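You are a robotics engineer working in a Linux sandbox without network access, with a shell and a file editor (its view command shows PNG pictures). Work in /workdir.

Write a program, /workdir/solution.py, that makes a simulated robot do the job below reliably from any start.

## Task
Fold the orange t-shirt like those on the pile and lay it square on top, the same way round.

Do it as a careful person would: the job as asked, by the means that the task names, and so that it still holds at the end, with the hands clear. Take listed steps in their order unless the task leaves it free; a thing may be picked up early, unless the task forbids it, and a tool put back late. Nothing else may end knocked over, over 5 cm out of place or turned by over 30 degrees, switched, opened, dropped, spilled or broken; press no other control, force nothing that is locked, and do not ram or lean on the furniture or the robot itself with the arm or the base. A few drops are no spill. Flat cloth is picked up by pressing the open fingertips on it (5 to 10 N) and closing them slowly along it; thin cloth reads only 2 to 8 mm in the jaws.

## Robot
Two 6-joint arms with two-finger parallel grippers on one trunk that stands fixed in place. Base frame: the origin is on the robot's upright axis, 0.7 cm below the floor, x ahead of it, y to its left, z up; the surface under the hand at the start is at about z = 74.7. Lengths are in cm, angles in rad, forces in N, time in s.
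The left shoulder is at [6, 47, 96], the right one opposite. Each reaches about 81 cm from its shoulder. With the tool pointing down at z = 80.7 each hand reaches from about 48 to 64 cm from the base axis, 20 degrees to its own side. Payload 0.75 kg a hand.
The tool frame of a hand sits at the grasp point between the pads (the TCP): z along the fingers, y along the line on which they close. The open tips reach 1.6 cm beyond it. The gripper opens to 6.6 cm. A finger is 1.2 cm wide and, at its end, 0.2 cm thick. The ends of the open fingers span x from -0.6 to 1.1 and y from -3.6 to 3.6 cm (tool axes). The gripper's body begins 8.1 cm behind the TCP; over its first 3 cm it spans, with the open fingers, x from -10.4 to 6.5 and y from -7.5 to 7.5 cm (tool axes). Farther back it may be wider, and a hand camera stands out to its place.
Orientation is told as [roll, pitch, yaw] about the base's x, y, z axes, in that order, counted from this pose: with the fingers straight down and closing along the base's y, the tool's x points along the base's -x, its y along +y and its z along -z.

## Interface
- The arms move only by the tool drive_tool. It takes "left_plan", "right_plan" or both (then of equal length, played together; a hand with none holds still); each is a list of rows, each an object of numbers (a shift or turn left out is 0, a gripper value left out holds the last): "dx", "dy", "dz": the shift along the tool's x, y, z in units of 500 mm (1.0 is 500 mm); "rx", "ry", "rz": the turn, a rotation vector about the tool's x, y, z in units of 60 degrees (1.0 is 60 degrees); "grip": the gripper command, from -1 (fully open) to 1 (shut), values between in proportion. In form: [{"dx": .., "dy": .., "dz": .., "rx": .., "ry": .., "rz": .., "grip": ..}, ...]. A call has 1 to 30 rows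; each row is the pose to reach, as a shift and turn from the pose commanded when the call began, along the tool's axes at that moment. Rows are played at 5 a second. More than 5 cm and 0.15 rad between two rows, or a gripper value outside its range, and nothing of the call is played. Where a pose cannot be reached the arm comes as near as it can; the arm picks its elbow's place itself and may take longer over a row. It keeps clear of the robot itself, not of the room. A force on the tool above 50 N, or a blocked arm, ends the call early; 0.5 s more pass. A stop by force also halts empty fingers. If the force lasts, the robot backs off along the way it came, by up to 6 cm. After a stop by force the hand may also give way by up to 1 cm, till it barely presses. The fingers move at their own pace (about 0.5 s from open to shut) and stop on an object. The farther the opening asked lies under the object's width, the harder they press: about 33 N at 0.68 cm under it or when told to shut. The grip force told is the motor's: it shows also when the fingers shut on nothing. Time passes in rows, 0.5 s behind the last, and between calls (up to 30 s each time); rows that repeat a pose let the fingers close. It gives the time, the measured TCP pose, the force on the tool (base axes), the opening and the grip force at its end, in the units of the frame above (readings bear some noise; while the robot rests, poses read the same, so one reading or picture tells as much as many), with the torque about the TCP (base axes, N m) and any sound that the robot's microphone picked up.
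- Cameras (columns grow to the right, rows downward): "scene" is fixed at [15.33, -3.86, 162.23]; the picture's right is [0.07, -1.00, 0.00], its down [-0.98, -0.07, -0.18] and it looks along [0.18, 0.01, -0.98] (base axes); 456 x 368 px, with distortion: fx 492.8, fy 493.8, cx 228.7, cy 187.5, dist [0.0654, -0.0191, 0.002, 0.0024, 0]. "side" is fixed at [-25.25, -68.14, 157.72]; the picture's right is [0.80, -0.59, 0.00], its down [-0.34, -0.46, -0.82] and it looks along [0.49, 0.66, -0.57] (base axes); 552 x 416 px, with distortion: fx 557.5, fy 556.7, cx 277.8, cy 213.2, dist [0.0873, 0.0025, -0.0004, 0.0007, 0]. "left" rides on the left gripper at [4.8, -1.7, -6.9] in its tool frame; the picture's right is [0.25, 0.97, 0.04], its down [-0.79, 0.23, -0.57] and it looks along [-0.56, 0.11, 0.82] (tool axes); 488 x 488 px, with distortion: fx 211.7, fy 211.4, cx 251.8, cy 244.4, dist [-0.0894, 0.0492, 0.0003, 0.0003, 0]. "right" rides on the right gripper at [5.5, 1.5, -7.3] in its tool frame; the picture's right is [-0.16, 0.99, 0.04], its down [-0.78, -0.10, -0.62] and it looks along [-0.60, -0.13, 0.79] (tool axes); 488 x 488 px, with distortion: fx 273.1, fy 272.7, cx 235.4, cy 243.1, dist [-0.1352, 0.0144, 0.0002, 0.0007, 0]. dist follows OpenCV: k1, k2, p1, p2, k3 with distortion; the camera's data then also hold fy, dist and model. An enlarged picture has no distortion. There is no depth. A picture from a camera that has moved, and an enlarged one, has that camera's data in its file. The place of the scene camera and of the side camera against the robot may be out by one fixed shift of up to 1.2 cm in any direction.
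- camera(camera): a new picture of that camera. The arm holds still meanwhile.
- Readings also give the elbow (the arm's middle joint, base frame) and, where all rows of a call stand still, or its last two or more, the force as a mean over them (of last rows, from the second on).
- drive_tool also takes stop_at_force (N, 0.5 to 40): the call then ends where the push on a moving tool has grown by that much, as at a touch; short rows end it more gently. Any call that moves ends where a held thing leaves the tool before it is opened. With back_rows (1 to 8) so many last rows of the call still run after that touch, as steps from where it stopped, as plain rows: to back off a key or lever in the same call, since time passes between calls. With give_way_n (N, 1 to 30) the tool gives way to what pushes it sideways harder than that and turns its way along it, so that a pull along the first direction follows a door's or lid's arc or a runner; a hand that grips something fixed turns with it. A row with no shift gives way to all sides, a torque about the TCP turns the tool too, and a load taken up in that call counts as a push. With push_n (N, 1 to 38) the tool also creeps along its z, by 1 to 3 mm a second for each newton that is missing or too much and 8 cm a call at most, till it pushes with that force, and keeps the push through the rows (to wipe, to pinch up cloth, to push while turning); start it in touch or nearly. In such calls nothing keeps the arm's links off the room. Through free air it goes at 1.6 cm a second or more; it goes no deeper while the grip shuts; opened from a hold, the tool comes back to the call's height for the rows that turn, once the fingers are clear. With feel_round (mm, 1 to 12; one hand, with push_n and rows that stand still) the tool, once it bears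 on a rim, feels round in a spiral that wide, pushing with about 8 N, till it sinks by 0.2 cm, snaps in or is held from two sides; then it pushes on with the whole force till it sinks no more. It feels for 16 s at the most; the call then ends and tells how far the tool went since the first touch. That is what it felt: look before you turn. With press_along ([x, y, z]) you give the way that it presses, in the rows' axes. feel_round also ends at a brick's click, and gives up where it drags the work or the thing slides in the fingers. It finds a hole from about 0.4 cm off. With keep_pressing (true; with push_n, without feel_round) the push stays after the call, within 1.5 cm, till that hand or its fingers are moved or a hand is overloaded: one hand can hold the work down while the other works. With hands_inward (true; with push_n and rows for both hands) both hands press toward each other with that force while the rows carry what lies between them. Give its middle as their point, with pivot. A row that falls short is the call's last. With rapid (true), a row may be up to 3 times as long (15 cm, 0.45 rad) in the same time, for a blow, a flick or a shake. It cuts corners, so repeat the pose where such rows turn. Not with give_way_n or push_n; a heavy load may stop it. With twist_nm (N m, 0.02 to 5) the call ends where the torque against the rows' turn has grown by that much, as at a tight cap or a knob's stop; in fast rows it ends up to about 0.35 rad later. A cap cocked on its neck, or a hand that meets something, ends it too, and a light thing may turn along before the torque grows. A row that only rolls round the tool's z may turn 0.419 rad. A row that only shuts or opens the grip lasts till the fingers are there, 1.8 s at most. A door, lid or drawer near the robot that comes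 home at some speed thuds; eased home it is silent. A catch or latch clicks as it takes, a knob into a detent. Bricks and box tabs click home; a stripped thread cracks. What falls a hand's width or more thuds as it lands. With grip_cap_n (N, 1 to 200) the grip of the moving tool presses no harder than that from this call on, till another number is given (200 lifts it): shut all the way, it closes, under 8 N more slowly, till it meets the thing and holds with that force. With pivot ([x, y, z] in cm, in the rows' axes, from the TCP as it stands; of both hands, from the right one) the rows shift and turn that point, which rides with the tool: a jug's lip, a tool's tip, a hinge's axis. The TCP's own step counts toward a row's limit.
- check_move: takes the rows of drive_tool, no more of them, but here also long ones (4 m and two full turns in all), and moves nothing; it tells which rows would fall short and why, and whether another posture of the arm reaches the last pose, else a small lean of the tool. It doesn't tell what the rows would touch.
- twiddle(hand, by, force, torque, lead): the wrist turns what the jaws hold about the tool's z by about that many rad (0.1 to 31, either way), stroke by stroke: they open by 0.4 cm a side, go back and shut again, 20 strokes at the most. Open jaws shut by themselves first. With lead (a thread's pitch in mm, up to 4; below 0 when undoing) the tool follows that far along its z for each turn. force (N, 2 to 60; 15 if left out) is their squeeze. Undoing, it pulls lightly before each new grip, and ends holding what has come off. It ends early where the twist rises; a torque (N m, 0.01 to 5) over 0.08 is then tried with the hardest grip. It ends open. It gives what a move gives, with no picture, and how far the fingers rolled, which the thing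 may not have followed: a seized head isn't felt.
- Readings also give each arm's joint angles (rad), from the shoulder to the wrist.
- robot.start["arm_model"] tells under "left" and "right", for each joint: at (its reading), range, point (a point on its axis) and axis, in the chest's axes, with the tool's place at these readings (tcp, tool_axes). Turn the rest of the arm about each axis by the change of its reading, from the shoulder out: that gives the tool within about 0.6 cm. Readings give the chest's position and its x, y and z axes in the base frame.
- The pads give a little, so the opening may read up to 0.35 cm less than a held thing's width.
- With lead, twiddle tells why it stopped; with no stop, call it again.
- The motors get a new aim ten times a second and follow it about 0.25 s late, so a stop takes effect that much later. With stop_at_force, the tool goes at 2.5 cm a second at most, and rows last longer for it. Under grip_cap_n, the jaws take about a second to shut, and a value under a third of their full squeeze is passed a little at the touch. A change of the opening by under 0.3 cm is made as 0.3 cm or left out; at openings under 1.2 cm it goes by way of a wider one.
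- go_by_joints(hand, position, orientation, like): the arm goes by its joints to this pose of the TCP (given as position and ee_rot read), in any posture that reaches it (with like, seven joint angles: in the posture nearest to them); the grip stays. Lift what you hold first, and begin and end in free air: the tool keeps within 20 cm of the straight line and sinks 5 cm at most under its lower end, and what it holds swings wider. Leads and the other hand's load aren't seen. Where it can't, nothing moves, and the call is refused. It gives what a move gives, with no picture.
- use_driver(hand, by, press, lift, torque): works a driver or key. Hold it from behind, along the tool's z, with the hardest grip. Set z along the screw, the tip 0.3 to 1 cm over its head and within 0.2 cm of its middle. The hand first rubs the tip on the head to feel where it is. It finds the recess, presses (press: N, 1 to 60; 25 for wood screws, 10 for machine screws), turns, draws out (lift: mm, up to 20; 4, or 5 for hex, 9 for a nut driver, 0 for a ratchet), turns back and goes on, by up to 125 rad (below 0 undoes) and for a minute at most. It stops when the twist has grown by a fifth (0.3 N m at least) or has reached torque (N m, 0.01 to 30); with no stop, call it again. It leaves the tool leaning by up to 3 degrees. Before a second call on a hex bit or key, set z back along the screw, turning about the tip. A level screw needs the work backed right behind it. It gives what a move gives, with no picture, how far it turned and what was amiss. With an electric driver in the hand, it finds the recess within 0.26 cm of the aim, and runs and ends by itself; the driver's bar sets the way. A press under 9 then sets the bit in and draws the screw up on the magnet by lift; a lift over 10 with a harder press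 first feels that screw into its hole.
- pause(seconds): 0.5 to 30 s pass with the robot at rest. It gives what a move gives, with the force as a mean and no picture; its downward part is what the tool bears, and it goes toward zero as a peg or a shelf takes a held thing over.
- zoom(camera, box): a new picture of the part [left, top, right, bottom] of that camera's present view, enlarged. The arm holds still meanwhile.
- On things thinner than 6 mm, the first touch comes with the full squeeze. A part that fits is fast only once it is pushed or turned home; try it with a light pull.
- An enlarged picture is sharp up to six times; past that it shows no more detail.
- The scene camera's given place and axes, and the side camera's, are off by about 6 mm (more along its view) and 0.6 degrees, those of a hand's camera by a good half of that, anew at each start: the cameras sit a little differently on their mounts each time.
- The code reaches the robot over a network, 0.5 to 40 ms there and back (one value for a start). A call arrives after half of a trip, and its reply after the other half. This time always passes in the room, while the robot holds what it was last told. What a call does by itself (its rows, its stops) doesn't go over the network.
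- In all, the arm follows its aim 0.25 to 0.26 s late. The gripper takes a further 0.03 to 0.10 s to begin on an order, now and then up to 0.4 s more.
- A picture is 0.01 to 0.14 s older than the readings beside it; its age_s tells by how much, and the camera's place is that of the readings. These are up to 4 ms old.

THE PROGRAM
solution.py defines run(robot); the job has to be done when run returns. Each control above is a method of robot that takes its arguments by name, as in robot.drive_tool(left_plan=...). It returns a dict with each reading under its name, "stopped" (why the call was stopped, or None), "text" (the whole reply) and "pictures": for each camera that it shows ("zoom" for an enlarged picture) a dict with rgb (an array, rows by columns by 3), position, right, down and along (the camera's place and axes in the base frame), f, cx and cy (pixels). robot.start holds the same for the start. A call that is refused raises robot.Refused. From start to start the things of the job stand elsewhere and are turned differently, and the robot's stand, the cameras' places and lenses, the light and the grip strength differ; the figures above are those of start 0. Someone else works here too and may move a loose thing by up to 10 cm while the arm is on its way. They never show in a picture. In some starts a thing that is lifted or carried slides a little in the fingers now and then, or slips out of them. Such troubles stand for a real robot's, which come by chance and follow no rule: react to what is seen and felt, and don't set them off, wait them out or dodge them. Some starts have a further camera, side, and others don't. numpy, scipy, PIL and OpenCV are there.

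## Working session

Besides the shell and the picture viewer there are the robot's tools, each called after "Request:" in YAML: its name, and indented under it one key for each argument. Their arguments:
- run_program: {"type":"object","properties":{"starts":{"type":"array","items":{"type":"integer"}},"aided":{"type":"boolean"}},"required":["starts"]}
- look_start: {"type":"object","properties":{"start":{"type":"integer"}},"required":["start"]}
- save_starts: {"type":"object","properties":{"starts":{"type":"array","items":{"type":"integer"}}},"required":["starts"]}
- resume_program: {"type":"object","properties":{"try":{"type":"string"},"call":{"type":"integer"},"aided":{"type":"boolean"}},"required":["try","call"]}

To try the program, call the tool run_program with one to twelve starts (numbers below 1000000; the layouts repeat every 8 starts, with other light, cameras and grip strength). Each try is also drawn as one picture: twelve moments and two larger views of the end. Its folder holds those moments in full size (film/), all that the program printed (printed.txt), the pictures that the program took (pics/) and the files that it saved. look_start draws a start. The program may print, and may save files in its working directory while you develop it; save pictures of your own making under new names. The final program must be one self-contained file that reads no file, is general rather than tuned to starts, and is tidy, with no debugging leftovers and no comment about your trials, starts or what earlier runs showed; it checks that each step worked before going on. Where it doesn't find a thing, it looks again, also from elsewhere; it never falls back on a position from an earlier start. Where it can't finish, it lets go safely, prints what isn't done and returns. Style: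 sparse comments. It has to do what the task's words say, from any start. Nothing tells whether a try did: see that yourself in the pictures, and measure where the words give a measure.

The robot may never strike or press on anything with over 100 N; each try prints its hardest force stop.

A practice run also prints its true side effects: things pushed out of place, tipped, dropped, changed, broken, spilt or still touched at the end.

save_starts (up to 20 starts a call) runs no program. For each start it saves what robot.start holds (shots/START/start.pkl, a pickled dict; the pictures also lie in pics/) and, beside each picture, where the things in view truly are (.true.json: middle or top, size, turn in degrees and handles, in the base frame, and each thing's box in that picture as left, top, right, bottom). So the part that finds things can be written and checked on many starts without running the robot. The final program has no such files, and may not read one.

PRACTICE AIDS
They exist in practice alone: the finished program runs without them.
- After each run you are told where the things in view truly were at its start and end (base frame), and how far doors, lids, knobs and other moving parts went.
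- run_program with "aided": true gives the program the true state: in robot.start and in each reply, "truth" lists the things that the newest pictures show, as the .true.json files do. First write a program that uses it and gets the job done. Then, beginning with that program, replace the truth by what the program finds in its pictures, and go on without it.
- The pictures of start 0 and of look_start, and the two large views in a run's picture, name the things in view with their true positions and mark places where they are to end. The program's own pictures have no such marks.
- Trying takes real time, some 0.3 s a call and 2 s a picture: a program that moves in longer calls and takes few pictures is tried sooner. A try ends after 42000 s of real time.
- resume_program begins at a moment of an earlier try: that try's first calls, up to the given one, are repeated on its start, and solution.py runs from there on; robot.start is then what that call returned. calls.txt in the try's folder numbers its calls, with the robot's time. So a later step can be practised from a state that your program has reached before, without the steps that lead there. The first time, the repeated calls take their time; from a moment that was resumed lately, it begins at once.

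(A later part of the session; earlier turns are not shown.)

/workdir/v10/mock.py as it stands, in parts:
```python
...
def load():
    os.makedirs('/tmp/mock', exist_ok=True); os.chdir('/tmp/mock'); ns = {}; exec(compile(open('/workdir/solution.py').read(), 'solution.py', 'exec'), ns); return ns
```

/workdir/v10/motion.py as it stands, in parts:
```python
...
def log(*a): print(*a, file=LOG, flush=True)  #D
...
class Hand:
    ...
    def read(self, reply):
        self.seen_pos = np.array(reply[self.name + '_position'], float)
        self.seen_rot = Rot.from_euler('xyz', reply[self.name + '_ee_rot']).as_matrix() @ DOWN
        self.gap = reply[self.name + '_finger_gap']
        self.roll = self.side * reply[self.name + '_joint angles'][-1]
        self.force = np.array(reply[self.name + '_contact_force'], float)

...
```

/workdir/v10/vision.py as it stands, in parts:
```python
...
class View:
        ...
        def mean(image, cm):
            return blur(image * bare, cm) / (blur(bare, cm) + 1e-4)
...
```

View /workdir/m1.png

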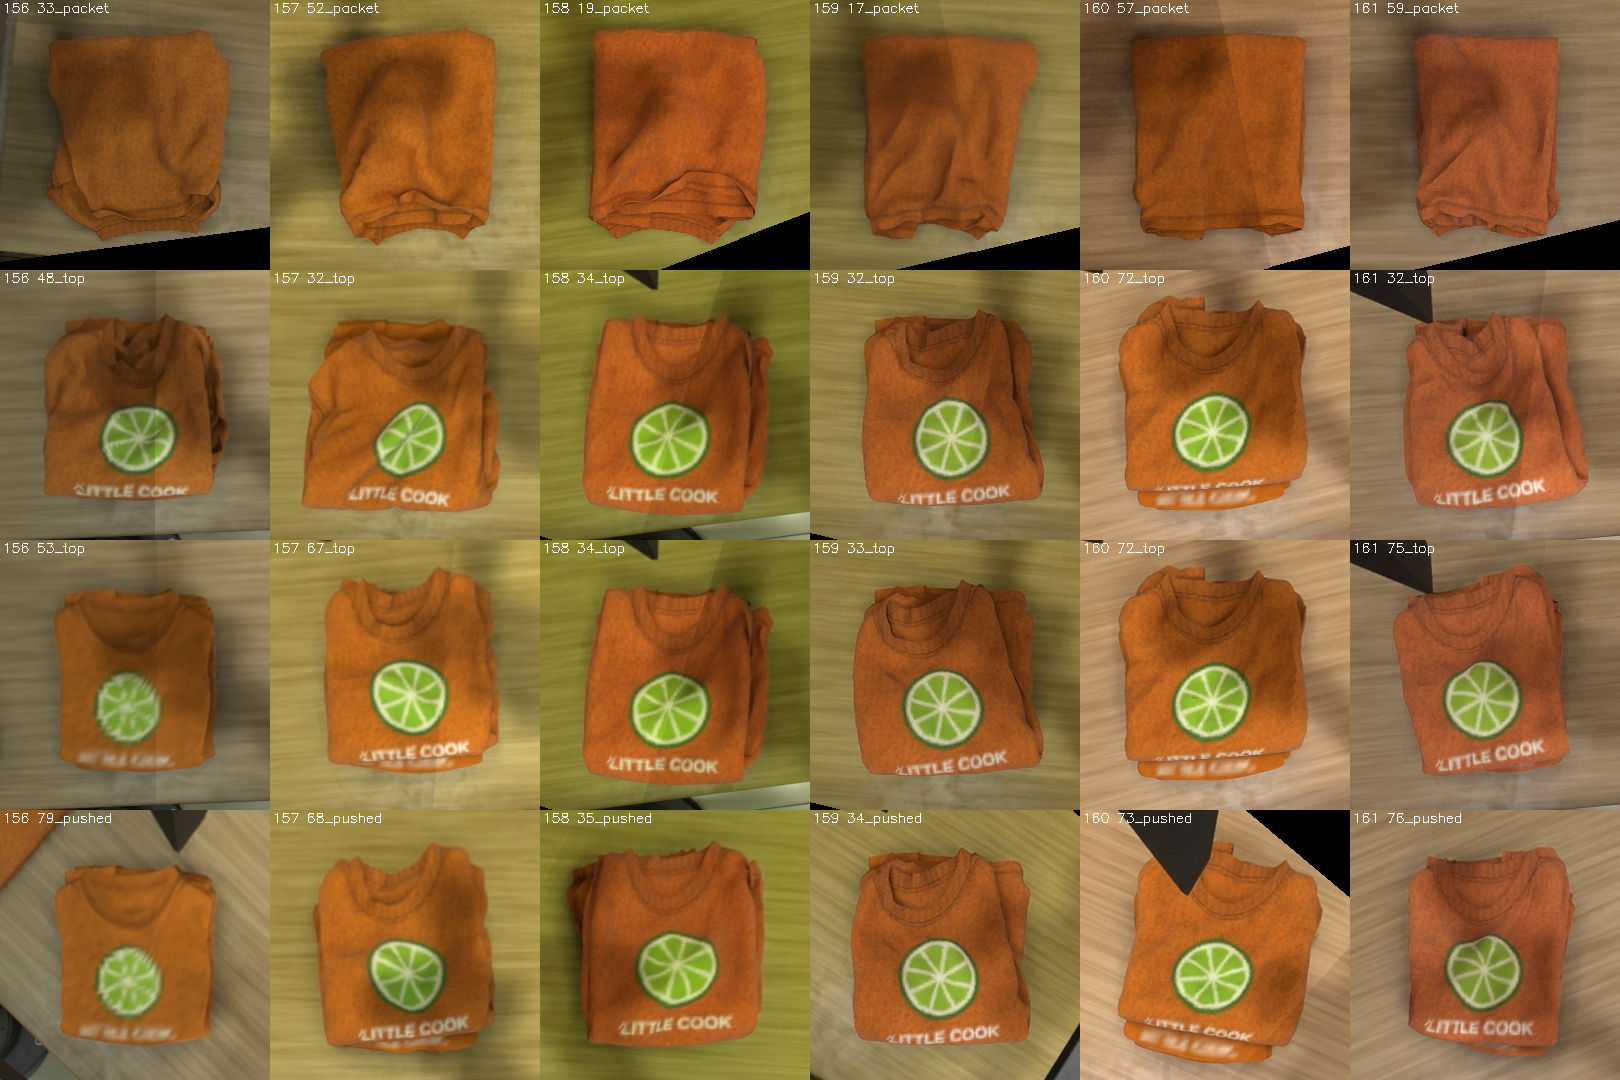

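View /workdir/m.png

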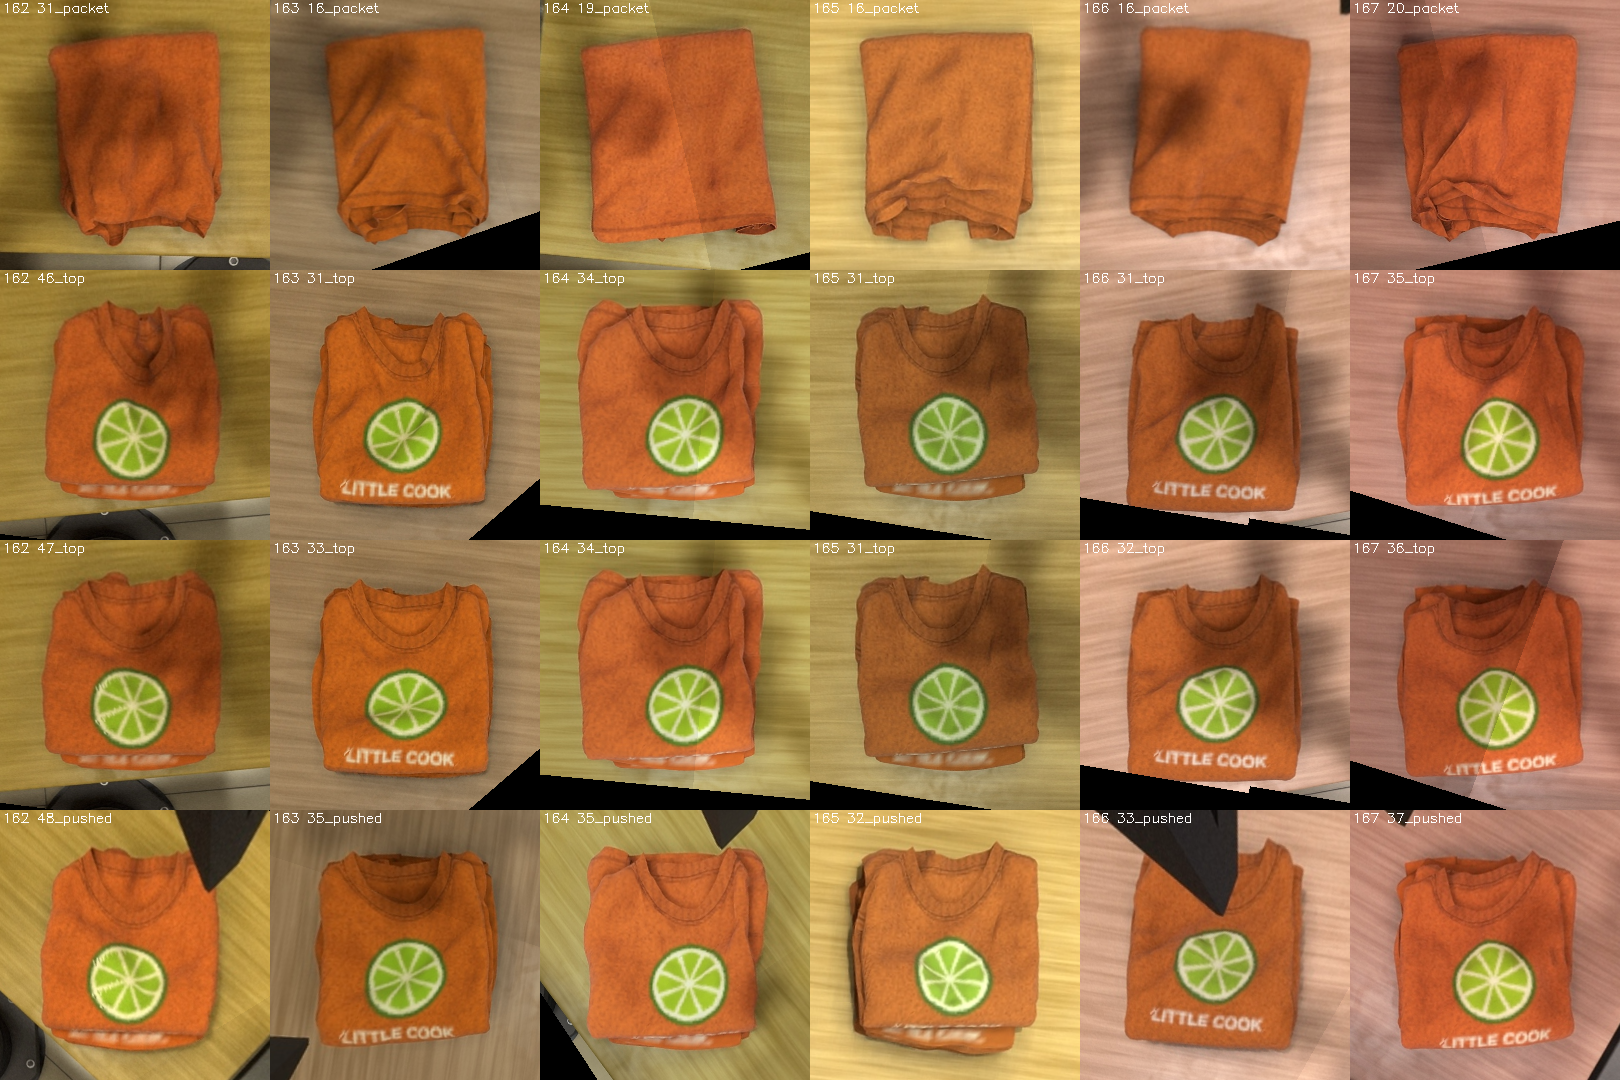

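```bash
cd /workdir/dev; python3 - <<'E'
import glob,re
for d in sorted(glob.glob('../runs/056_*')):
    L=open(d+'/log.txt').read().split('\n')
    for i,l in enumerate(L):
        if l.startswith('CHECK'):
            j=i+1+L[i+1].startswith('PRE')
            if L[j].startswith('  l') and 'gap 0.0' in L[j] or 'gap -0' in L[j]:
                nx=next(x for x in L[j:] if x.startswith('CHECK'))
                g=lambda s: re.findall(r'\[[^\]]*\]',s)[2]
                print(d[-3:],g(l),'->',g(nx))
                for x in L[j:j+8]:
                    if 'gap 6' not in x: print('   ',re.sub(r't\d+\.\d \(\d+s\) ','',x)[:95])
E
```

```text
156 [-0.48 -0.56 -0.04 -1.04] -> [-0.41 -0.48 -0.02 -0.72]
      l cmd [ 44.8 -13.5  85.8] err [ 0.1  0.5 -1.5] F [-9.1 10.6  3.6] gap 0.00 
      r cmd [ 43.6 -21.7  85.8] err [-0.2 -0.1 -0.3] F [0.6 0.4 2.5] gap 0.00 
      l cmd [ 44.6 -13.9  82.4] err [ 0.2  0.4 -1. ] F [-0.2  0.4  2.5] gap 0.00 
      r cmd [ 43.8 -21.7  81.2] err [-0.6 -0.2 -0.5] F [-4.2 -0.5  4.5] gap 0.00 
      l cmd [ 44.6 -13.9  81.8] err [ 0.   0.5 -1.1] F [ 2.6 -1.1  2. ] gap 0.00 
      r cmd [ 44.2 -21.6  81.3] err [-0.5 -0.1 -0.6] F [-5.  -1.6  3.8] gap 0.00 
      l cmd [45.7 -7.4 92.9] err [-0.7  0.2 -3.5] F [-0.1 -0.1 -4.6] gap 0.00 
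      r cmd [ 43.2 -27.8  92.4] err [-0.7  0.2 -1.5] F [ 0.3  1.  -5. ] gap 0.00 
156 [-0.41 -0.48 -0.02 -0.72] -> [-0.44  0.2   0.04  0.68]
      l cmd [ 37.8 -12.5  85.8] err [ 0.1  0.2 -0.9] F [ 1.  -1.   2.5] gap 0.00 
      r cmd [ 36.7 -20.8  85.8] err [-0.   0.1 -0.3] F [1.1 0.2 3.6] gap 0.00 
      l cmd [ 37.7 -12.7  81.7] err [ 0.1  0.6 -1. ] F [-4.2  5.5  4.7] gap 0.00 
      r cmd [ 36.7 -20.9  81.1] err [-0.5 -0.1 -0.4] F [-2.   0.6  5.1] gap 0.00 
      l cmd [ 37.8 -13.1  81.8] err [ 0.1  0.7 -1.1] F [-6.6  8.9  3.8] gap 0.00 
      r cmd [ 37.2 -20.7  81.2] err [-0.6 -0.1 -0.5] F [-3.5 -0.4  4.2] gap 0.00 
      l cmd [38.6 -7.1 93. ] err [-0.8  0.3 -3.2] F [ 0.2 -1.5 -4.5] gap 0.00 
      r cmd [ 36.3 -27.2  92.3] err [-0.7 -0.  -1.2] F [ 0.3  1.1 -4.4] gap 0.00 
157 [-0.66 -0.77 -0.07 -1.61] -> [-1.24  1.28  0.05  1.88]
      l cmd [ 44.1 -11.8  85.8] err [-0.   0.2 -0.9] F [ 1.2 -1.4  2.9] gap 0.00 
      r cmd [ 44.1 -20.2  85.8] err [-0.3  0.  -0.3] F [ 1.  -0.4  2.1] gap 0.00 
      l cmd [ 44.1 -12.   81.8] err [-0.2  0.5 -1.2] F [-6.9  7.6  5.5] gap 0.00 
      r cmd [ 44.4 -20.2  81.1] err [-0.8 -0.  -0.7] F [-5.6 -1.5  4.1] gap 0.00 
      l cmd [ 44.3 -12.4  82. ] err [-0.2  0.6 -1.4] F [-9.2  9.8  4.6] gap 0.00 
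      r cmd [ 44.9 -20.2  81.5] err [-0.7  0.  -0.8] F [-5.9 -1.2  2.9] gap 0.00 
      l cmd [44.2 -5.6 93.2] err [-0.7  0.2 -3.3] F [-0.2  0.  -4. ] gap 0.00 
      r cmd [ 44.8 -25.8  92.6] err [-0.7  0.1 -1.6] F [-1.3 -0.4 -4.3] gap 0.00 
157 [ 0.79 -1.16  0.06 -0.44] -> [ 0.93 -0.73  0.1   0.47]
      l cmd [ 44.6 -12.4  85.6] err [-0.1  0.3 -1. ] F [ 1.5 -2.3  2. ] gap 0.00 
      r cmd [ 44.  -20.8  85.6] err [-0.2  0.  -0.3] F [1.  0.2 3.4] gap 0.00 
      l cmd [ 44.7 -12.7  81.7] err [-0.2  0.5 -1.3] F [-9.5  8.8  4.6] gap 0.00 
      r cmd [ 44.2 -20.8  81. ] err [-0.8 -0.1 -0.6] F [-5.  -1.2  3.9] gap 0.00 
      l cmd [ 44.8 -13.   82. ] err [-0.   0.6 -1.4] F [-10.   11.2   4.6] gap 0.00 
      r cmd [ 44.8 -20.7  81.2] err [-0.8 -0.  -0.6] F [-6.2 -1.1  2.6] gap 0.00 
      l cmd [45.1 -6.6 93.1] err [-0.7  0.2 -3.4] F [ 0.2 -0.6 -4.4] gap 0.00 
      r cmd [ 44.4 -27.2  92.2] err [-0.7  0.1 -1.6] F [-0.9  0.4 -5.1] gap 0.00 
159 [-0.39 -0.8   0.1   0.4 ] -> [-0.39  0.18  0.17  2.22]
      l cmd [ 43.4 -12.5  85.4] err [-0.1  0.2 -0.9] F [ 1.3 -1.5  3.7] gap 0.00 
      r cmd [ 43.6 -20.9  85.4] err [-0.2  0.1 -0.4] F [ 2.3 -0.2  2.1] gap 0.00 
      l cmd [ 43.4 -12.7  81.2] err [-0.3  0.5 -1.2] F [-6.7  7.6  6.3] gap 0.00 
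      r cmd [ 43.8 -21.   80.8] err [-0.7  0.  -0.6] F [-3.9 -1.   3.4] gap 0.00 
      l cmd [ 43.6 -13.   81.6] err [-0.2  0.5 -1.4] F [-9.  10.8  5.8] gap 0.00 
      r cmd [ 44.4 -20.9  81. ] err [-0.7  0.1 -0.6] F [-6.1 -1.8  3. ] gap 0.00 
      l cmd [43.4 -7.5 92.7] err [-0.7  0.2 -3.3] F [ 1.1 -1.1 -4.5] gap 0.00 
      r cmd [ 44.6 -27.8  92. ] err [-0.7  0.2 -1.5] F [-1.3  0.9 -4. ] gap 0.00 
161 [-0.54 -0.07  0.11  1.25] -> [-0.62  0.37  0.14  2.05]
      l cmd [ 44.2 -12.2  87.1] err [-0.   0.4 -1.1] F [ 1.8 -1.2  1.1] gap 0.00 
      r cmd [ 43.8 -20.6  87.1] err [-0.2  0.2 -0.4] F [1.4 0.8 2.8] gap 0.00 
      l cmd [ 44.3 -12.6  83.2] err [-0.1  0.8 -1.4] F [-7.   8.5  4.9] gap 0.00 
      r cmd [ 44.  -20.8  82.5] err [-0.5  0.2 -0.3] F [0.3 0.  3.2] gap 0.00 
      l cmd [ 44.3 -13.   83.5] err [-0.   0.7 -1.5] F [-8.8 10.1  3.4] gap 0.00 
      r cmd [ 44.3 -20.8  82.4] err [-0.8  0.2 -0.5] F [-3.9 -1.2  4.4] gap 0.00 
      l cmd [44.5 -8.7 94.6] err [-0.7  0.2 -3.5] F [-0.3 -0.9 -4.3] gap 0.00 
      r cmd [ 44.2 -28.   93.6] err [-0.7  0.2 -1.6] F [-1.1  0.8 -4. ] gap 0.00 
161 [-0.62  0.37  0.14  2.05] -> [-1.07  1.48  0.21  4.  ]
      l cmd [ 37.3 -11.9  87.1] err [-0.   0.3 -1. ] F [ 0.  -1.   3.3] gap 0.00 
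      r cmd [ 36.8 -20.3  87.1] err [-0.3  0.1 -0.3] F [1.4 0.5 2.5] gap 0.00 
      l cmd [ 37.3 -12.2  83.1] err [ 0.   0.6 -1. ] F [-2.9  5.7  4.6] gap 0.00 
      r cmd [ 37.1 -20.4  82.4] err [-0.7 -0.  -0.5] F [-3.6 -2.4  3.5] gap 0.00 
      l cmd [ 37.2 -12.5  83.1] err [ 0.1  0.6 -1.1] F [-6.4  7.2  4.1] gap 0.00 
      r cmd [ 37.5 -20.3  82.6] err [-0.7  0.  -0.6] F [-6.  -1.2  3.5] gap 0.00 
      l cmd [37.4 -7.8 94.2] err [-0.5  0.3 -3. ] F [ 0.9 -1.  -4.2] gap 0.00 
      r cmd [ 37.2 -27.4  93.7] err [-0.7  0.  -1.1] F [-1.3  0.6 -5. ] gap 0.00 
161 [ 0.42 -0.57  0.14  1.11] -> [0.54 0.21 0.2  2.61]
      l cmd [ 44.3 -12.3  86.9] err [ 0.3  0.2 -0.9] F [0.7 0.1 1.4] gap 0.00 
      r cmd [ 43.8 -20.7  86.9] err [-0.4  0.1 -0.5] F [ 1.5 -0.4  2.3] gap 0.00 
      l cmd [ 44.  -12.5  82.8] err [ 0.1  0.5 -1. ] F [-4.   5.1  3.4] gap 0.00 
      r cmd [ 44.1 -20.8  82.4] err [-0.8  0.1 -0.5] F [-5.3 -1.4  3.7] gap 0.00 
      l cmd [ 44.2 -12.8  83. ] err [-0.   0.6 -1.2] F [-8.2 10.2  4.1] gap 0.00 
      r cmd [ 44.5 -20.8  82.5] err [-0.8  0.1 -0.6] F [-6.3 -1.7  2.9] gap 0.00 
      l cmd [44.6 -8.3 94.2] err [-0.6  0.1 -3.4] F [ 1.  -1.9 -3.6] gap 0.00 
      r cmd [ 44.2 -27.9  93.5] err [-0.7  0.1 -1.6] F [-0.6  0.9 -4.7] gap 0.00 
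162 [-0.77  0.3  -0.03 -0.06] -> [-0.47  0.39  0.01  0.51]
      l cmd [ 44.8 -13.4  85.9] err [-0.   0.4 -1.7] F [-10.1   9.7   3.3] gap 0.00 
      r cmd [ 43.8 -21.7  85.9] err [-0.3 -0.1 -0.3] F [0.4 0.3 2.8] gap 0.00 
      l cmd [ 44.8 -13.9  82.5] err [ 0.1  0.4 -1.1] F [ 1.8 -1.3  3.2] gap 0.00 
      r cmd [ 44.1 -21.7  81.2] err [-0.6 -0.1 -0.4] F [-5.4 -1.9  4.4] gap 0.00 
      l cmd [ 44.6 -13.8  81.9] err [ 0.1  0.4 -1.1] F [ 2.7 -0.9  2.3] gap 0.00 
      r cmd [ 44.4 -21.6  81.3] err [-0.7 -0.1 -0.6] F [-6.  -1.2  3.4] gap 0.00 
      l cmd [45.2 -8.5 92.9] err [-0.7  0.2 -3.6] F [-0.9 -0.1 -4. ] gap 0.00 
      r cmd [ 43.7 -28.5  92.4] err [-0.5  0.1 -1.4] F [-1.   0.6 -4.1] gap 0.00 
163 [-0.32  0.21 -0.06 -0.51] -> [-0.12  0.1  -0.04 -0.38]
      l cmd [ 44.1 -11.1  86. ] err [ 0.2  0.5 -1.2] F [ 1.1 -1.5  2. ] gap 0.00 
      r cmd [ 44.2 -19.5  86. ] err [-0.2  0.1 -0.3] F [1.  0.7 3. ] gap 0.00 
      l cmd [ 43.9 -11.6  82.2] err [ 0.1  0.7 -1.5] F [-6.1  8.4  4.1] gap 0.00 
      r cmd [ 44.4 -19.6  81.3] err [-0.7  0.  -0.3] F [-2.4 -0.1  4.2] gap 0.00 
      l cmd [ 44.  -11.9  82.5] err [ 0.1  0.7 -1.5] F [-6.9  8.1  3. ] gap 0.00 
      r cmd [ 44.9 -19.5  81.3] err [-0.8 -0.  -0.6] F [-6.5 -0.6  3.7] gap 0.00 
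      l cmd [44.  -6.  93.5] err [-0.7  0.1 -3.2] F [ 0.2 -0.5 -4.6] gap 0.00 
      r cmd [ 45.1 -26.2  92.6] err [-0.7  0.2 -1.6] F [-1.3  1.  -3.6] gap 0.00 
163 [-0.12  0.1  -0.04 -0.38] -> [-0.19 -0.1  -0.04 -0.58]
      l cmd [ 37.1 -11.2  86. ] err [-0.   0.2 -0.9] F [ 1.3 -1.1  2.4] gap 0.00 
      r cmd [ 37.2 -19.6  86. ] err [-0.   0.2 -0.3] F [1.4 0.8 3.6] gap 0.00 
      l cmd [ 37.1 -11.4  81.8] err [-0.1  0.6 -1.2] F [-3.8  7.   4.2] gap 0.00 
      r cmd [ 37.2 -19.7  81.2] err [-0.4  0.  -0.3] F [-1.4 -0.3  4.6] gap 0.00 
      l cmd [ 37.1 -11.8  82.2] err [-0.1  0.7 -1.3] F [-4.2  6.9  3.1] gap 0.00 
      r cmd [ 37.6 -19.6  81.3] err [-0.7 -0.1 -0.5] F [-5.7 -0.7  4. ] gap 0.00 
      l cmd [37.1 -6.6 93.3] err [-0.7  0.3 -2.8] F [-0.3 -0.9 -4. ] gap 0.00 
      r cmd [ 37.9 -26.4  92.4] err [-0.7  0.1 -1.3] F [-1.4  0.7 -4.1] gap 0.00 
166 [-0.01 -0.37 -0.06 -1.09] -> [-0.02 -0.37 -0.06 -1.09]
      l cmd [ 44.7 -12.6  85.4] err [ 0.1  0.4 -1. ] F [ 3.  -2.9  2.1] gap 0.00 
      r cmd [ 44.2 -21.   85.4] err [-0.1  0.1 -0.4] F [ 0.8 -0.1  2.8] gap 0.00 
      l cmd [ 44.5 -13.   81.4] err [ 0.1  0.6 -1.5] F [-9.3 10.   4.1] gap 0.00 
      r cmd [ 44.3 -21.1  80.8] err [-0.6  0.1 -0.5] F [-2.8 -1.1  4.1] gap 0.00 
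      l cmd [ 44.6 -13.3  81.9] err [ 0.   0.7 -1.6] F [-10.5  10.2   4.5] gap 0.00 
      r cmd [ 44.8 -21.1  80.9] err [-0.8  0.  -0.6] F [-5.3 -1.2  3. ] gap 0.00 
      l cmd [45.  -6.7 93. ] err [-0.6  0.4 -3.4] F [ 0.  -0.4 -4.3] gap 0.00 
      r cmd [ 44.6 -27.3  92.1] err [-0.7  0.2 -1.5] F [-1.   1.2 -3.8] gap 0.00 
167 [-0.62 -1.79  0.08 -0.83] -> [-0.52 -1.47  0.1  -0.27]
      l cmd [ 43.5 -12.6  85.8] err [-0.   0.3 -1. ] F [ 1.  -0.7  2.1] gap 0.00 
      r cmd [ 43.8 -21.   85.8] err [-0.3  0.1 -0.4] F [1.1 0.5 2.7] gap 0.00 
      l cmd [ 43.6 -12.9  81.8] err [-0.1  0.6 -1.4] F [-7.   8.   4.6] gap 0.00 
      r cmd [ 44.1 -21.1  81.3] err [-0.8  0.  -0.6] F [-5.8 -1.8  2.8] gap 0.00 
      l cmd [ 43.7 -13.3  82.3] err [-0.1  0.7 -1.6] F [-8.2 10.7  4.2] gap 0.00 
      r cmd [ 44.6 -21.   81.4] err [-0.8  0.1 -0.7] F [-6.1 -0.5  3.1] gap 0.00 
      l cmd [43.4 -6.6 93.4] err [-0.7  0.2 -3.3] F [-1.5  0.5 -4.6] gap 0.00 
      r cmd [ 44.7 -26.8  92.5] err [-0.7  0.2 -1.6] F [-0.9  0.6 -4.9] gap 0.00 
```

```bash
cd /workdir/dev; for k in 156 160 157 162; do echo == $k; grep -E '^(DO|BODY|SETBACK|MISSED|LOOK.* open|  !|strip)' ../runs/056_start$k/log.txt | sed -E 's/^LOOK ([0-9]+) open.*/#\1/' | cut -c1-110 | tr '\n' ' ' | sed 's/#/\n#/g'; echo; done
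```

```text
== 156
  ! stopped in row 10 (left hand): the force on the tool changed by as much as was asked; the commanded pose n DO loosen 
#3 DO loosen 
#5 BODY [60.83 -4.22] 171 fit 0.93 surplus 10 [23.48 25.11] [13.94 11.97] [ 0.33 -1.07] False DO open_out 
#8 BODY [30.86  0.52] 0 fit 1.00 surplus 0 [25.29 21.7 ] [0.19 1.34] [2.43 2.97] False DO open_out 
#11 BODY [31.79  0.76] 2 fit 0.91 surplus 2 [19.21 21.97] [2.23 3.09] [3.03 3.4 ] False DO open_out 
#14 BODY [28.96  1.27] -1 fit 1.00 surplus 0 [18.81 20.42] [1.81 3.07] [2.37 3.4 ] False DO loosen 
#15 DO loosen 
#17 BODY [64.69  3.13] 178 fit 1.00 surplus 0 [25.37 22.1 ] [8.85 9.82] [-0.1   0.07] False DO open_out 
#20 BODY [29.79  0.44] -3 fit 1.00 surplus 0 [25.17 25.02] [-0.33  0.22] [2.83 3.47] False DO fold strip [75.29 -2.7 ] -3.099099733856364 widths [12.3 14.7 15.9 16.9 17.9 19.  18.5 18.4 18.1 17.8 17.5 17.8 18. MISSED SETBACK the shirt sticks out from the pile 
#54 DO loosen 
#56 DO loosen 
#58 BODY [47.4  18.84] -133 fit 0.58 surplus 0 [22.6  3.7] [ 5.96 18.36] [-9.73  0.  ] False DO loosen 
#60 BODY [65.34 -0.84] -176 fit 1.00 surplus 0 [24.81 24.87] [8.18 8.3 ] [-0.2   0.13] False DO open_out 
#63 BODY [30.37 -0.19] 0 fit 1.00 surplus 0 [22.1  23.69] [2.52 1.75] [2.9  2.37] False DO open_out 
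#66 BODY [30.32  0.59] -2 fit 0.97 surplus 0 [18.29 18.05] [4.75 4.09] [2.43 2.73] False DO open_out 
#69 BODY [29.52  0.23] -2 fit 0.99 surplus 2 [21.47 17.32] [5.89 5.3 ] [3.3 3.4] False DO loosen 
#70 DO loosen 
#72 BODY [63.82  2.5 ] 180 fit 1.00 surplus 0 [25.7  24.31] [ 9.47 10.54] [-0.23  0.2 ] False DO open_out 
#75 BODY [30.74  0.46] 0 fit 1.00 surplus 0 [22.03 26.38] [1.13 1.45] [2.97 2.3 ] False DO open_out 
#78 BODY [29.3   0.56] -2 fit 1.00 surplus 0 [22.01 19.19] [1.63 1.38] [3.77 3.77] False DO fold   ! stopped in row 7 (right hand): the held thing left the tool; the commanded pose is now the measured one [' SETBACK a hand has no hold of the cloth DONE 
== 160
  ! stopped in row 10 (left hand): the force on the tool changed by as much as was asked; the commanded pose n DO loosen 
#3 DO loosen SETBACK a hand has no hold of the cloth 
#5 DO loosen 
#6 DO loosen 
#8 DO loosen 
#10 BODY [ 42.78 -22.44] 112 fit 0.56 surplus 1 [ 9.51 16.82] [10.21  1.61] [ 7.1 12.7] True DO loosen SETBACK a hand has no hold of the cloth 
#12 DO loosen 
#13 DO loosen 
#15 BODY [ 42.16 -14.67] 131 fit 0.62 surplus 0 [ 6.01 25.07] [13.07  6.02] [ 0.   -7.67] True DO lay_taut 
#16 BODY [26.05 -6.3 ] 7 fit 0.81 surplus 5 [22.46 17.  ] [ 8.44 12.1 ] [-0.43  2.93] False DO lay_taut 
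#17 BODY [64.46  2.42] -163 fit 0.85 surplus 0 [19.84 23.64] [1.75 5.33] [4.17 2.23] False DO open_out 
#22 BODY [28.09  3.07] 4 fit 0.74 surplus 16 [20.28 20.99] [6.89 8.44] [1.43 1.3 ] False DO lay_taut 
#23 BODY [44.09 20.4 ] -93 fit 0.96 surplus 0 [18.92 16.55] [8.71 6.46] [-1.5  -4.73] False DO lay_taut 
#24 BODY [62.51 -2.13] 167 fit 0.86 surplus 0 [24.36 15.02] [8.06 4.41] [ 1.3  -2.47] False DO open_out 
#27 BODY [30.    2.65] 3 fit 0.98 surplus 0 [20.82 22.58] [3.8  5.48] [1.63 2.  ] False DO open_out 
#30 BODY [28.12  2.05] 1 fit 0.83 surplus 3 [22.42 22.04] [4.63 5.95] [1.33 1.53] False DO lay_taut 
#31 BODY [61.15  3.96] -174 fit 0.87 surplus 2 [21.83 22.49] [8.16 9.81] [-0.4   1.07] False DO open_out 
#34 BODY [29.82  2.09] 6 fit 0.92 surplus 1 [21.86 22.27] [4.06 5.28] [2.1  1.73] False DO open_out 
#37 BODY [28.05  1.78] 4 fit 0.85 surplus 2 [22.21 22.3 ] [4.96 6.09] [1.93 1.87] False DO open_out 
#40 BODY [27.29  2.05] 2 fit 0.80 surplus 8 [23.47 20.75] [4.56 5.39] [1.53 1.2 ] False DO loosen 
#41 DO loosen 
#43 BODY [41.05 16.34] -123 fit 0.78 surplus 0 [27.38  6.76] [-1.37 11.34] [-4.5   0.43] False DO loosen 
#45 DO lay_taut 
#46 BODY [59.42 -1.22] 179 fit 1.00 surplus 0 [25.18 25.41] [10.63 10.86] [0.17 0.17] False DO open_out 
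#51 BODY [26.02  0.86] 2 fit 0.97 surplus 0 [26.49 25.5 ] [-1.77 -0.07] [2.67 3.7 ] False DO fold strip [73.05  3.5 ] 1.6434966053380078 widths [19.9 20.1 20.2 20.1 20.3 20.5 20.4 20.1 19.9 19.5 19.5 19.5 19.   ! None ['left hand out of reach, approached as far as the arm can: row 6 (row 6: joint 2 at its end (1 is at   ! None ['left hand out of reach, approached as far as the arm can: row 1 (row 1: joint 2 at its end (1 is at SETBACK the shirt sticks out from the pile DONE 
== 157
  ! stopped in row 11 (left hand): the force on the tool changed by as much as was asked; the commanded pose n DO loosen 
#3 DO loosen 
#5 BODY [58.89 -4.08] 175 fit 1.00 surplus 0 [23.32 26.84] [11.78 10.67] [ 0.53 -0.5 ] True DO open_out   ! None ['left hand out of reach, approached as far as the arm can: row 15 (row 15: joint 2 at its end (1 is  SETBACK an arm could not follow 
#8 BODY [42.49 -1.52] 90 fit 0.90 surplus 12 [17.99 22.63] [15.13 17.12] [0.63 2.1 ] False DO open_out 
#11 BODY [25.78  0.55] 4 fit 0.96 surplus 0 [21.32 26.09] [0.67 0.75] [2.93 3.17] False DO fold strip [70.91  3.01] 2.4295742387997312 widths [16.1 18.  19.9 20.5 20.9 21.1 20.9 20.1 18.8 18.1 17.9 17.8 17. SETBACK the shirt sticks out from the pile 
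#37 DO loosen 
#39 DO loosen 
#41 BODY [57.47 -4.46] -176 fit 0.96 surplus 5 [23.02 25.27] [14.2  12.08] [ 0.37 -0.67] True DO open_out 
#46 BODY [26.59  0.45] 4 fit 0.97 surplus 0 [26.06 21.38] [-1.11 -1.43] [2.83 2.77] False DO fold strip [73.92  4.4 ] 5.604015620701562 widths [18.7 19.4 19.7 20.1 20.2 20.  19.6 18.7 18.4 18.4 18.5 18.2 17.6 DONE 
== 162
  ! stopped in row 11 (left hand): the force on the tool changed by as much as was asked; the commanded pose n DO loosen SETBACK a hand has no hold of the cloth 
#3 DO loosen 
#4 DO loosen 
#6 DO lay_taut 
#7 BODY [66.44  1.17] -180 fit 0.95 surplus 0 [26.06 25.51] [7.44 8.48] [-0.77  0.27] False DO open_out 
#12 BODY [29.91  2.08] 0 fit 1.00 surplus 0 [21.37 24.03] [-0.92  0.05] [1.93 3.07] False DO fold strip [76.46  2.3 ] 0.4302538497908097 widths [19.3 20.1 20.9 21.9 22.3 22.3 21.9 21.3 20.8 20.7 20.  19.7 19. SETBACK the sides are not folded to width 
#15 DO loosen 
#16 DO loosen 
#18 BODY [42.27 23.93] -102 fit 0.68 surplus 0 [17.13  8.11] [5.31 3.49] [ 9.03 20.07] False DO loosen 
#20 DO loosen 
#22 BODY [61.61  5.94] 179 fit 0.89 surplus 4 [26.94 24.15] [12.01 13.43] [-0.4   0.03] False DO open_out 
#25 BODY [30.79  1.03] 1 fit 1.00 surplus 0 [25.98 26.82] [0.85 0.55] [3.03 3.33] False DO fold strip [76.75  0.39] -0.9106856041762392 widths [16.4 17.4 18.4 18.7 19.  18.9 18.8 18.1 17.8 17.9 18.1 18.3 18 DONE 
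```

```bash
cd /workdir/dev; cat > many.py <<'E'
import sys,glob,cv2,numpy as np
# many.py RUN start:n,n.. ...  : crops of look jpgs
ims=[]
for a in sys.argv[2:]:
    k,ns=a.split(':')
    for n in ns.split(','):
        f=glob.glob(f'/workdir/runs/{sys.argv[1]}_start{k}/*{int(n):02d}_*.jpg'); f=[x for x in f if x.split('/')[-1][4:].startswith(f'{int(n):02d}_')][0]
        im=cv2.imread(f); im=im[20:340,160:480] if 'look' in f else im
        im=cv2.resize(im,(300,300)); cv2.putText(im,k+' '+f.split('/')[-1][4:-4],(3,14),0,.5,(255,255,255),1); ims.append(im)
ims+=[ims[0]*0]*(-len(ims)%5)
cv2.imwrite('/workdir/m.png',np.vstack([np.hstack(ims[i:i+5]) for i in range(0,len(ims),5)]))
E
python3 many.py 056 156:8,11,63,69,75,20 160:16,17,22,27,34,40,51 162:12 157:11; grep -B6 -A1 -n 'out of reach' ../runs/056_start157/log.txt | cut -c1-330; grep -B3 -n 'out of reach' ../runs/056_start160/log.txt | cut -c1-330; grep -c 'out of reach' ../runs/05[3-6]*/log.txt | grep -v ':0'
```

```text
135-LOOK 7 face area 1379 [[30.4, 14.7, 74.4], [29.4, -14.0, 76.5], [61.3, -20.9, 73.9], [61.8, 24.9, 73.9]] [72.3, 1.7, 74.0] 0.85 real 1166
136- slabs [[53.5, -41.6], [53.6, -41.2], [54.2, -40.0]]
137-  l t173.3 (56s) cmd [ 54.   19.  121.5] err [ 0.2 -0.7 -2.7] F [-4.8  2.  -2.7] gap 0.26 
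138-  r t173.3 (56s) cmd [ 30.   19.  121.5] err [ 0.4  0.1 -2.2] F [ -5.  -14.2  -6. ] gap 0.22 
139-  l t176.8 (46s) cmd [54.6 -1.1 76.1] err [-0. -0. -0.] F [ 3.2 -1.5  8.4] gap 0.26 
140-  r t176.8 (46s) cmd [29.4 -2.3 75.4] err [-0. -0. -0.] F [ 3.9  9.3 -1.9] gap 0.19 
141:  ! None ['left hand out of reach, approached as far as the arm can: row 15 (row 15: joint 2 at its end (1 is at the shoulder); short by 1.1 cm and 0.035 rad)']
142-SETBACK an arm could not follow
1230-  r t1319.8 (38s) cmd [ 40.8 -25.1  90.5] err [-1.2  0.7 -0.6] F [-5.9  3.1  1.4] gap 0.60 
1231-  l t1321.5 (40s) cmd [ 46.  -11.3  83.7] err [-0. -0. -0.] F [ 2.3 -6.2  0.4] gap 0.48 
1232-  r t1321.5 (40s) cmd [ 42.6 -25.   82.8] err [-0. -0. -0.] F [-5.3  3.5  3.8] gap 0.60 
1233:  ! None ['left hand out of reach, approached as far as the arm can: row 6 (row 6: joint 2 at its end (1 is at the shoulder); short by 1.2 cm and 0.035 rad)']
1234-  l t1322.4 (20s) cmd [ 46.1 -11.3  83.7] err [-0. -0. -0.] F [-1.4 -3.4  2.6] gap 0.48 
1235-  r t1322.4 (20s) cmd [ 43.  -25.1  82.8] err [-0. -0. -0.] F [2.6 5.7 1.8] gap 0.60 
1236:  ! None ['left hand out of reach, approached as far as the arm can: row 1 (row 1: joint 2 at its end (1 is at the shoulder); short by 0.8 cm and 0.035 rad)']
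../runs/054_start132/log.txt:4
../runs/055_start144/log.txt:1
../runs/055_start152/log.txt:1
../runs/055_start153/log.txt:1
../runs/055_start155/log.txt:6
../runs/056_start157/log.txt:1
../runs/056_start160/log.txt:2
../runs/056_start161/log.txt:2
```

View /workdir/m.png

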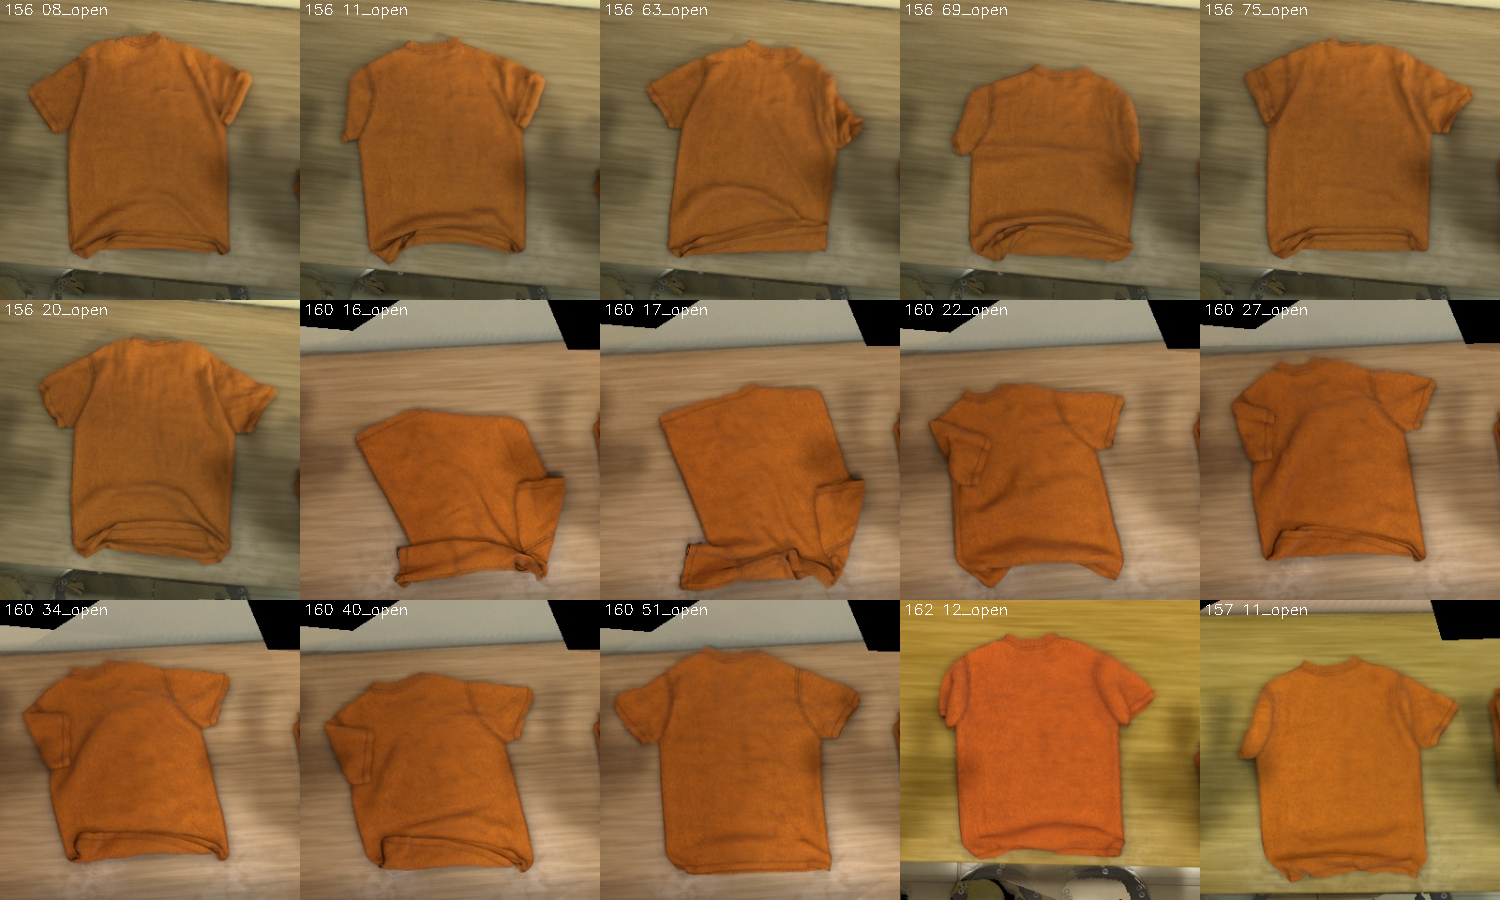

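```bash
cd /workdir/dev; cat > t_ahead.py <<'E'
import glob,re,sys,numpy as np
num=lambda s:[float(x) for x in re.findall(r'-?\d+\.?\d*|nan',s)]
R=[]
for d in sorted(sum((glob.glob(f'../runs/{r}_*') for r in sys.argv[1:]),[])):
    L=open(d+'/log.txt').read().split('\n'); first=False
    for l in L:
        if l.startswith('packet'): size=num(l.split('size')[1])[:2]
        if l.startswith('pile'): pile=num(l)
        if l.startswith('AIM'): first=True; bare=pile
        if l.startswith('MISPLACED'): mp=num(l)
        if l.startswith(' slabs'): sl=num(l)
        if l.startswith(' true'): tr=num(l)
        if l.startswith('LOOK'): tr=None; neck=num(l.split('area')[1])[13:15]
        if l.startswith('CHECK') and first:
            first=False; c=num(l)
            if tr is None: print(d[-3:],'no truth',size,c[:4],c[4:8]); continue
            C=np.reshape(tr[:8],(4,2)); xs=np.sort(C[:,0]); ys=np.sort(C[:,1]); P=np.reshape(tr[8:16],(4,2))
            print(d[-3:],'L %.1f W %.1f pileL %.1f'%(*size,bare[3]),'slab-box %.1f %.1f'%(sl[0]-bare[0],sl[1]-bare[1]),'held %.1f lime %.1f %.1f'%(mp[0]-.4,c[4],c[5]),'rear %.1f front %.1f neck %.1f'%(xs[:2].mean(),xs[2:].mean(),tr[16]),'seen front %.1f rear %.1f'%(c[0],c[2]),'| left %.1f right %.1f'%(ys[2:].mean(),ys[:2].mean()),'seen %.1f %.1f'%(c[1],c[3]))
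E
python3 t_ahead.py 055 056; python3 - <<'E'
import pickle,glob
d=pickle.load(open(glob.glob('/workdir/runs/056_start158/look19*.pkl')[0],'rb'))
print(d['pile']); 
for t in d['truth']: print(t)
d=pickle.load(open(glob.glob('/workdir/runs/056_start158/look34*.pkl')[0],'rb'))
for t in d['truth']: print(t)
E
```

```text
156 L 23.9 W 19.9 pileL 22.0 slab-box -0.1 0.5 held -0.4 lime -0.5 -0.6 rear -10.4 front 7.7 neck 8.1 seen front -0.6 rear -0.4 | left 10.2 right -8.3 seen 1.2 1.5
157 L 24.7 W 19.3 pileL 21.6 slab-box 0.0 -0.3 held -0.5 lime -0.7 -0.8 rear -11.3 front 8.1 neck 7.7 seen front -1.1 rear 1.5 | left 10.8 right -9.1 seen 2.1 1.2
157 L 24.4 W 18.8 pileL 21.8 slab-box -0.1 -0.3 held 0.0 lime 0.8 -1.2 rear -8.6 front 11.3 neck 9.6 seen front 1.4 rear -0.0 | left 8.8 right -9.6 seen -0.1 1.5
158 L 24.9 W 20.1 pileL 21.9 slab-box -0.1 -0.2 held -0.8 lime -0.8 0.5 rear -12.1 front 9.1 neck 9.6 seen front -0.6 rear 2.0 | left 9.8 right -9.2 seen 1.0 1.6
159 L 24.6 W 18.0 pileL 22.4 slab-box 0.4 0.1 held -0.5 lime -0.4 -0.8 rear -11.2 front 8.9 neck 8.4 seen front -0.3 rear 0.3 | left 7.6 right -10.6 seen -0.0 1.8
160 L 24.2 W 20.0 pileL 21.7 slab-box -0.0 -0.1 held 0.5 lime 1.4 -0.8 rear -7.9 front 12.4 neck 11.7 seen front 3.2 rear -0.2 | left 8.0 right -11.8 seen 0.2 2.9
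161 L 23.9 W 18.6 pileL 22.1 slab-box 0.3 -0.3 held -0.3 lime -0.5 -0.1 rear -10.8 front 9.9 neck 6.4 seen front -0.4 rear 0.8 | left 8.2 right -10.1 seen 0.0 2.5
161 L 23.9 W 16.4 pileL 22.1 slab-box 0.4 -0.1 held 0.6 lime 0.4 -0.6 rear -10.8 front 11.3 neck 9.7 seen front 2.1 rear 0.2 | left 8.4 right -8.4 seen 0.0 0.7
162 L 23.8 W 19.1 pileL 22.1 slab-box -0.3 0.6 held -1.0 lime -0.8 0.3 rear -8.8 front 10.6 neck 9.2 seen front 0.6 rear 0.3 | left 8.9 right -8.8 seen 0.9 0.5
163 L 24.4 W 17.8 pileL 21.6 slab-box -0.1 0.3 held -0.4 lime -0.3 0.2 rear -10.8 front 10.0 neck 9.4 seen front -0.1 rear 0.6 | left 9.1 right -9.2 seen 0.7 -0.3
164 L 24.1 W 20.3 pileL 22.6 slab-box 0.1 0.3 held -0.5 lime -0.1 -1.3 rear -9.4 front 11.8 neck 11.0 seen front 1.3 rear -0.7 | left 10.0 right -9.8 seen 1.8 0.8
165 L 24.6 W 19.8 pileL 21.5 slab-box -0.6 -0.5 held -0.5 lime -0.1 -0.4 rear -8.7 front 10.6 neck 10.6 seen front 1.3 rear 0.1 | left 10.2 right -9.8 seen 0.9 1.1
166 L 24.6 W 18.7 pileL 21.6 slab-box 0.3 0.3 held -0.1 lime -0.0 -0.4 rear -11.9 front 9.5 neck 9.7 seen front 0.5 rear 1.8 | left 9.6 right -9.8 seen 1.0 0.6
167 L 23.8 W 19.8 pileL 22.4 slab-box 0.4 0.5 held -0.7 lime -0.6 -1.8 rear -11.2 front 9.0 neck 8.7 seen front -0.4 rear 0.5 | left 7.8 right -11.2 seen 0.3 1.8
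{'centre': array([ 39.6444226 , -16.17925978]), 'angle': np.float64(0.011786421233708275), 'length': np.float64(21.84869526719531), 'width': np.float64(19.412649225739386), 'height': np.float64(5.325132582509176), 'axes': array([[ 0.99993054,  0.01178615],
       [-0.01178615,  0.99993054]]), 'guessed': False}
{'name': 'orange t-shirt', 'centre': [41.6, 21.5, 74.5], 'corners': [[30.8, 12.4, 75.4], [51.3, 11.7, 75.1], [52.5, 30.5, 75.4], [31.0, 32.1, 74.0]], 'top_z': 77.6, 'own_corners': [[30.2, 25.9, 73.7], [30.7, 16.6, 74.6], [37.6, 21.4, 74.7], [39.4, 24.3, 76.6]], 'lies_open': 0.27, 'neck': [29.2, 23.1, 73.4]}
{'name': 'folded orange t-shirt', 'centre': [39.5, -16.3, 77.8], 'corners': [[30.4, -25.6, 78.8], [48.5, -25.8, 77.4], [51.2, -7.8, 78.0], [30.2, -7.0, 76.8]], 'top_z': 79.5}
{'name': 'folded orange t-shirt', 'centre': [39.9, -16.7, 75.8], 'corners': [[28.5, -24.2, 75.6], [49.7, -25.9, 75.3], [51.7, -7.6, 75.9], [29.8, -8.1, 76.8]], 'top_z': 77.4}
{'name': 'orange t-shirt', 'centre': [37.3, -15.9, 79.7], 'corners': [[26.8, -24.0, 79.2], [47.5, -27.3, 80.1], [49.7, -8.1, 80.7], [28.0, -5.1, 77.8]], 'top_z': 82.7, 'own_corners': [[48.4, -14.4, 79.7], [46.8, -23.4, 80.4], [39.3, -18.9, 78.0], [37.5, -12.5, 78.1]], 'lies_open': 0.27, 'neck': [49.1, -16.6, 79.4]}
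{'name': 'folded orange t-shirt', 'centre': [39.5, -16.4, 77.6], 'corners': [[30.6, -25.8, 76.8], [48.6, -25.9, 77.4], [51.1, -7.7, 78.1], [30.4, -7.0, 76.5]], 'top_z': 79.5}
{'name': 'folded orange t-shirt', 'centre': [39.9, -16.8, 75.7], 'corners': [[28.4, -24.2, 75.5], [49.8, -25.9, 75.2], [51.7, -7.6, 76.0], [29.8, -8.1, 76.6]], 'top_z': 77.4}
{'name': 'folded orange t-shirt', 'centre': [40.7, -16.0, 74.1], 'corners': [[28.8, -23.0, 73.7], [50.2, -25.7, 75.1], [53.0, -7.4, 73.8], [30.9, -7.2, 74.8]], 'top_z': 75.3}
```

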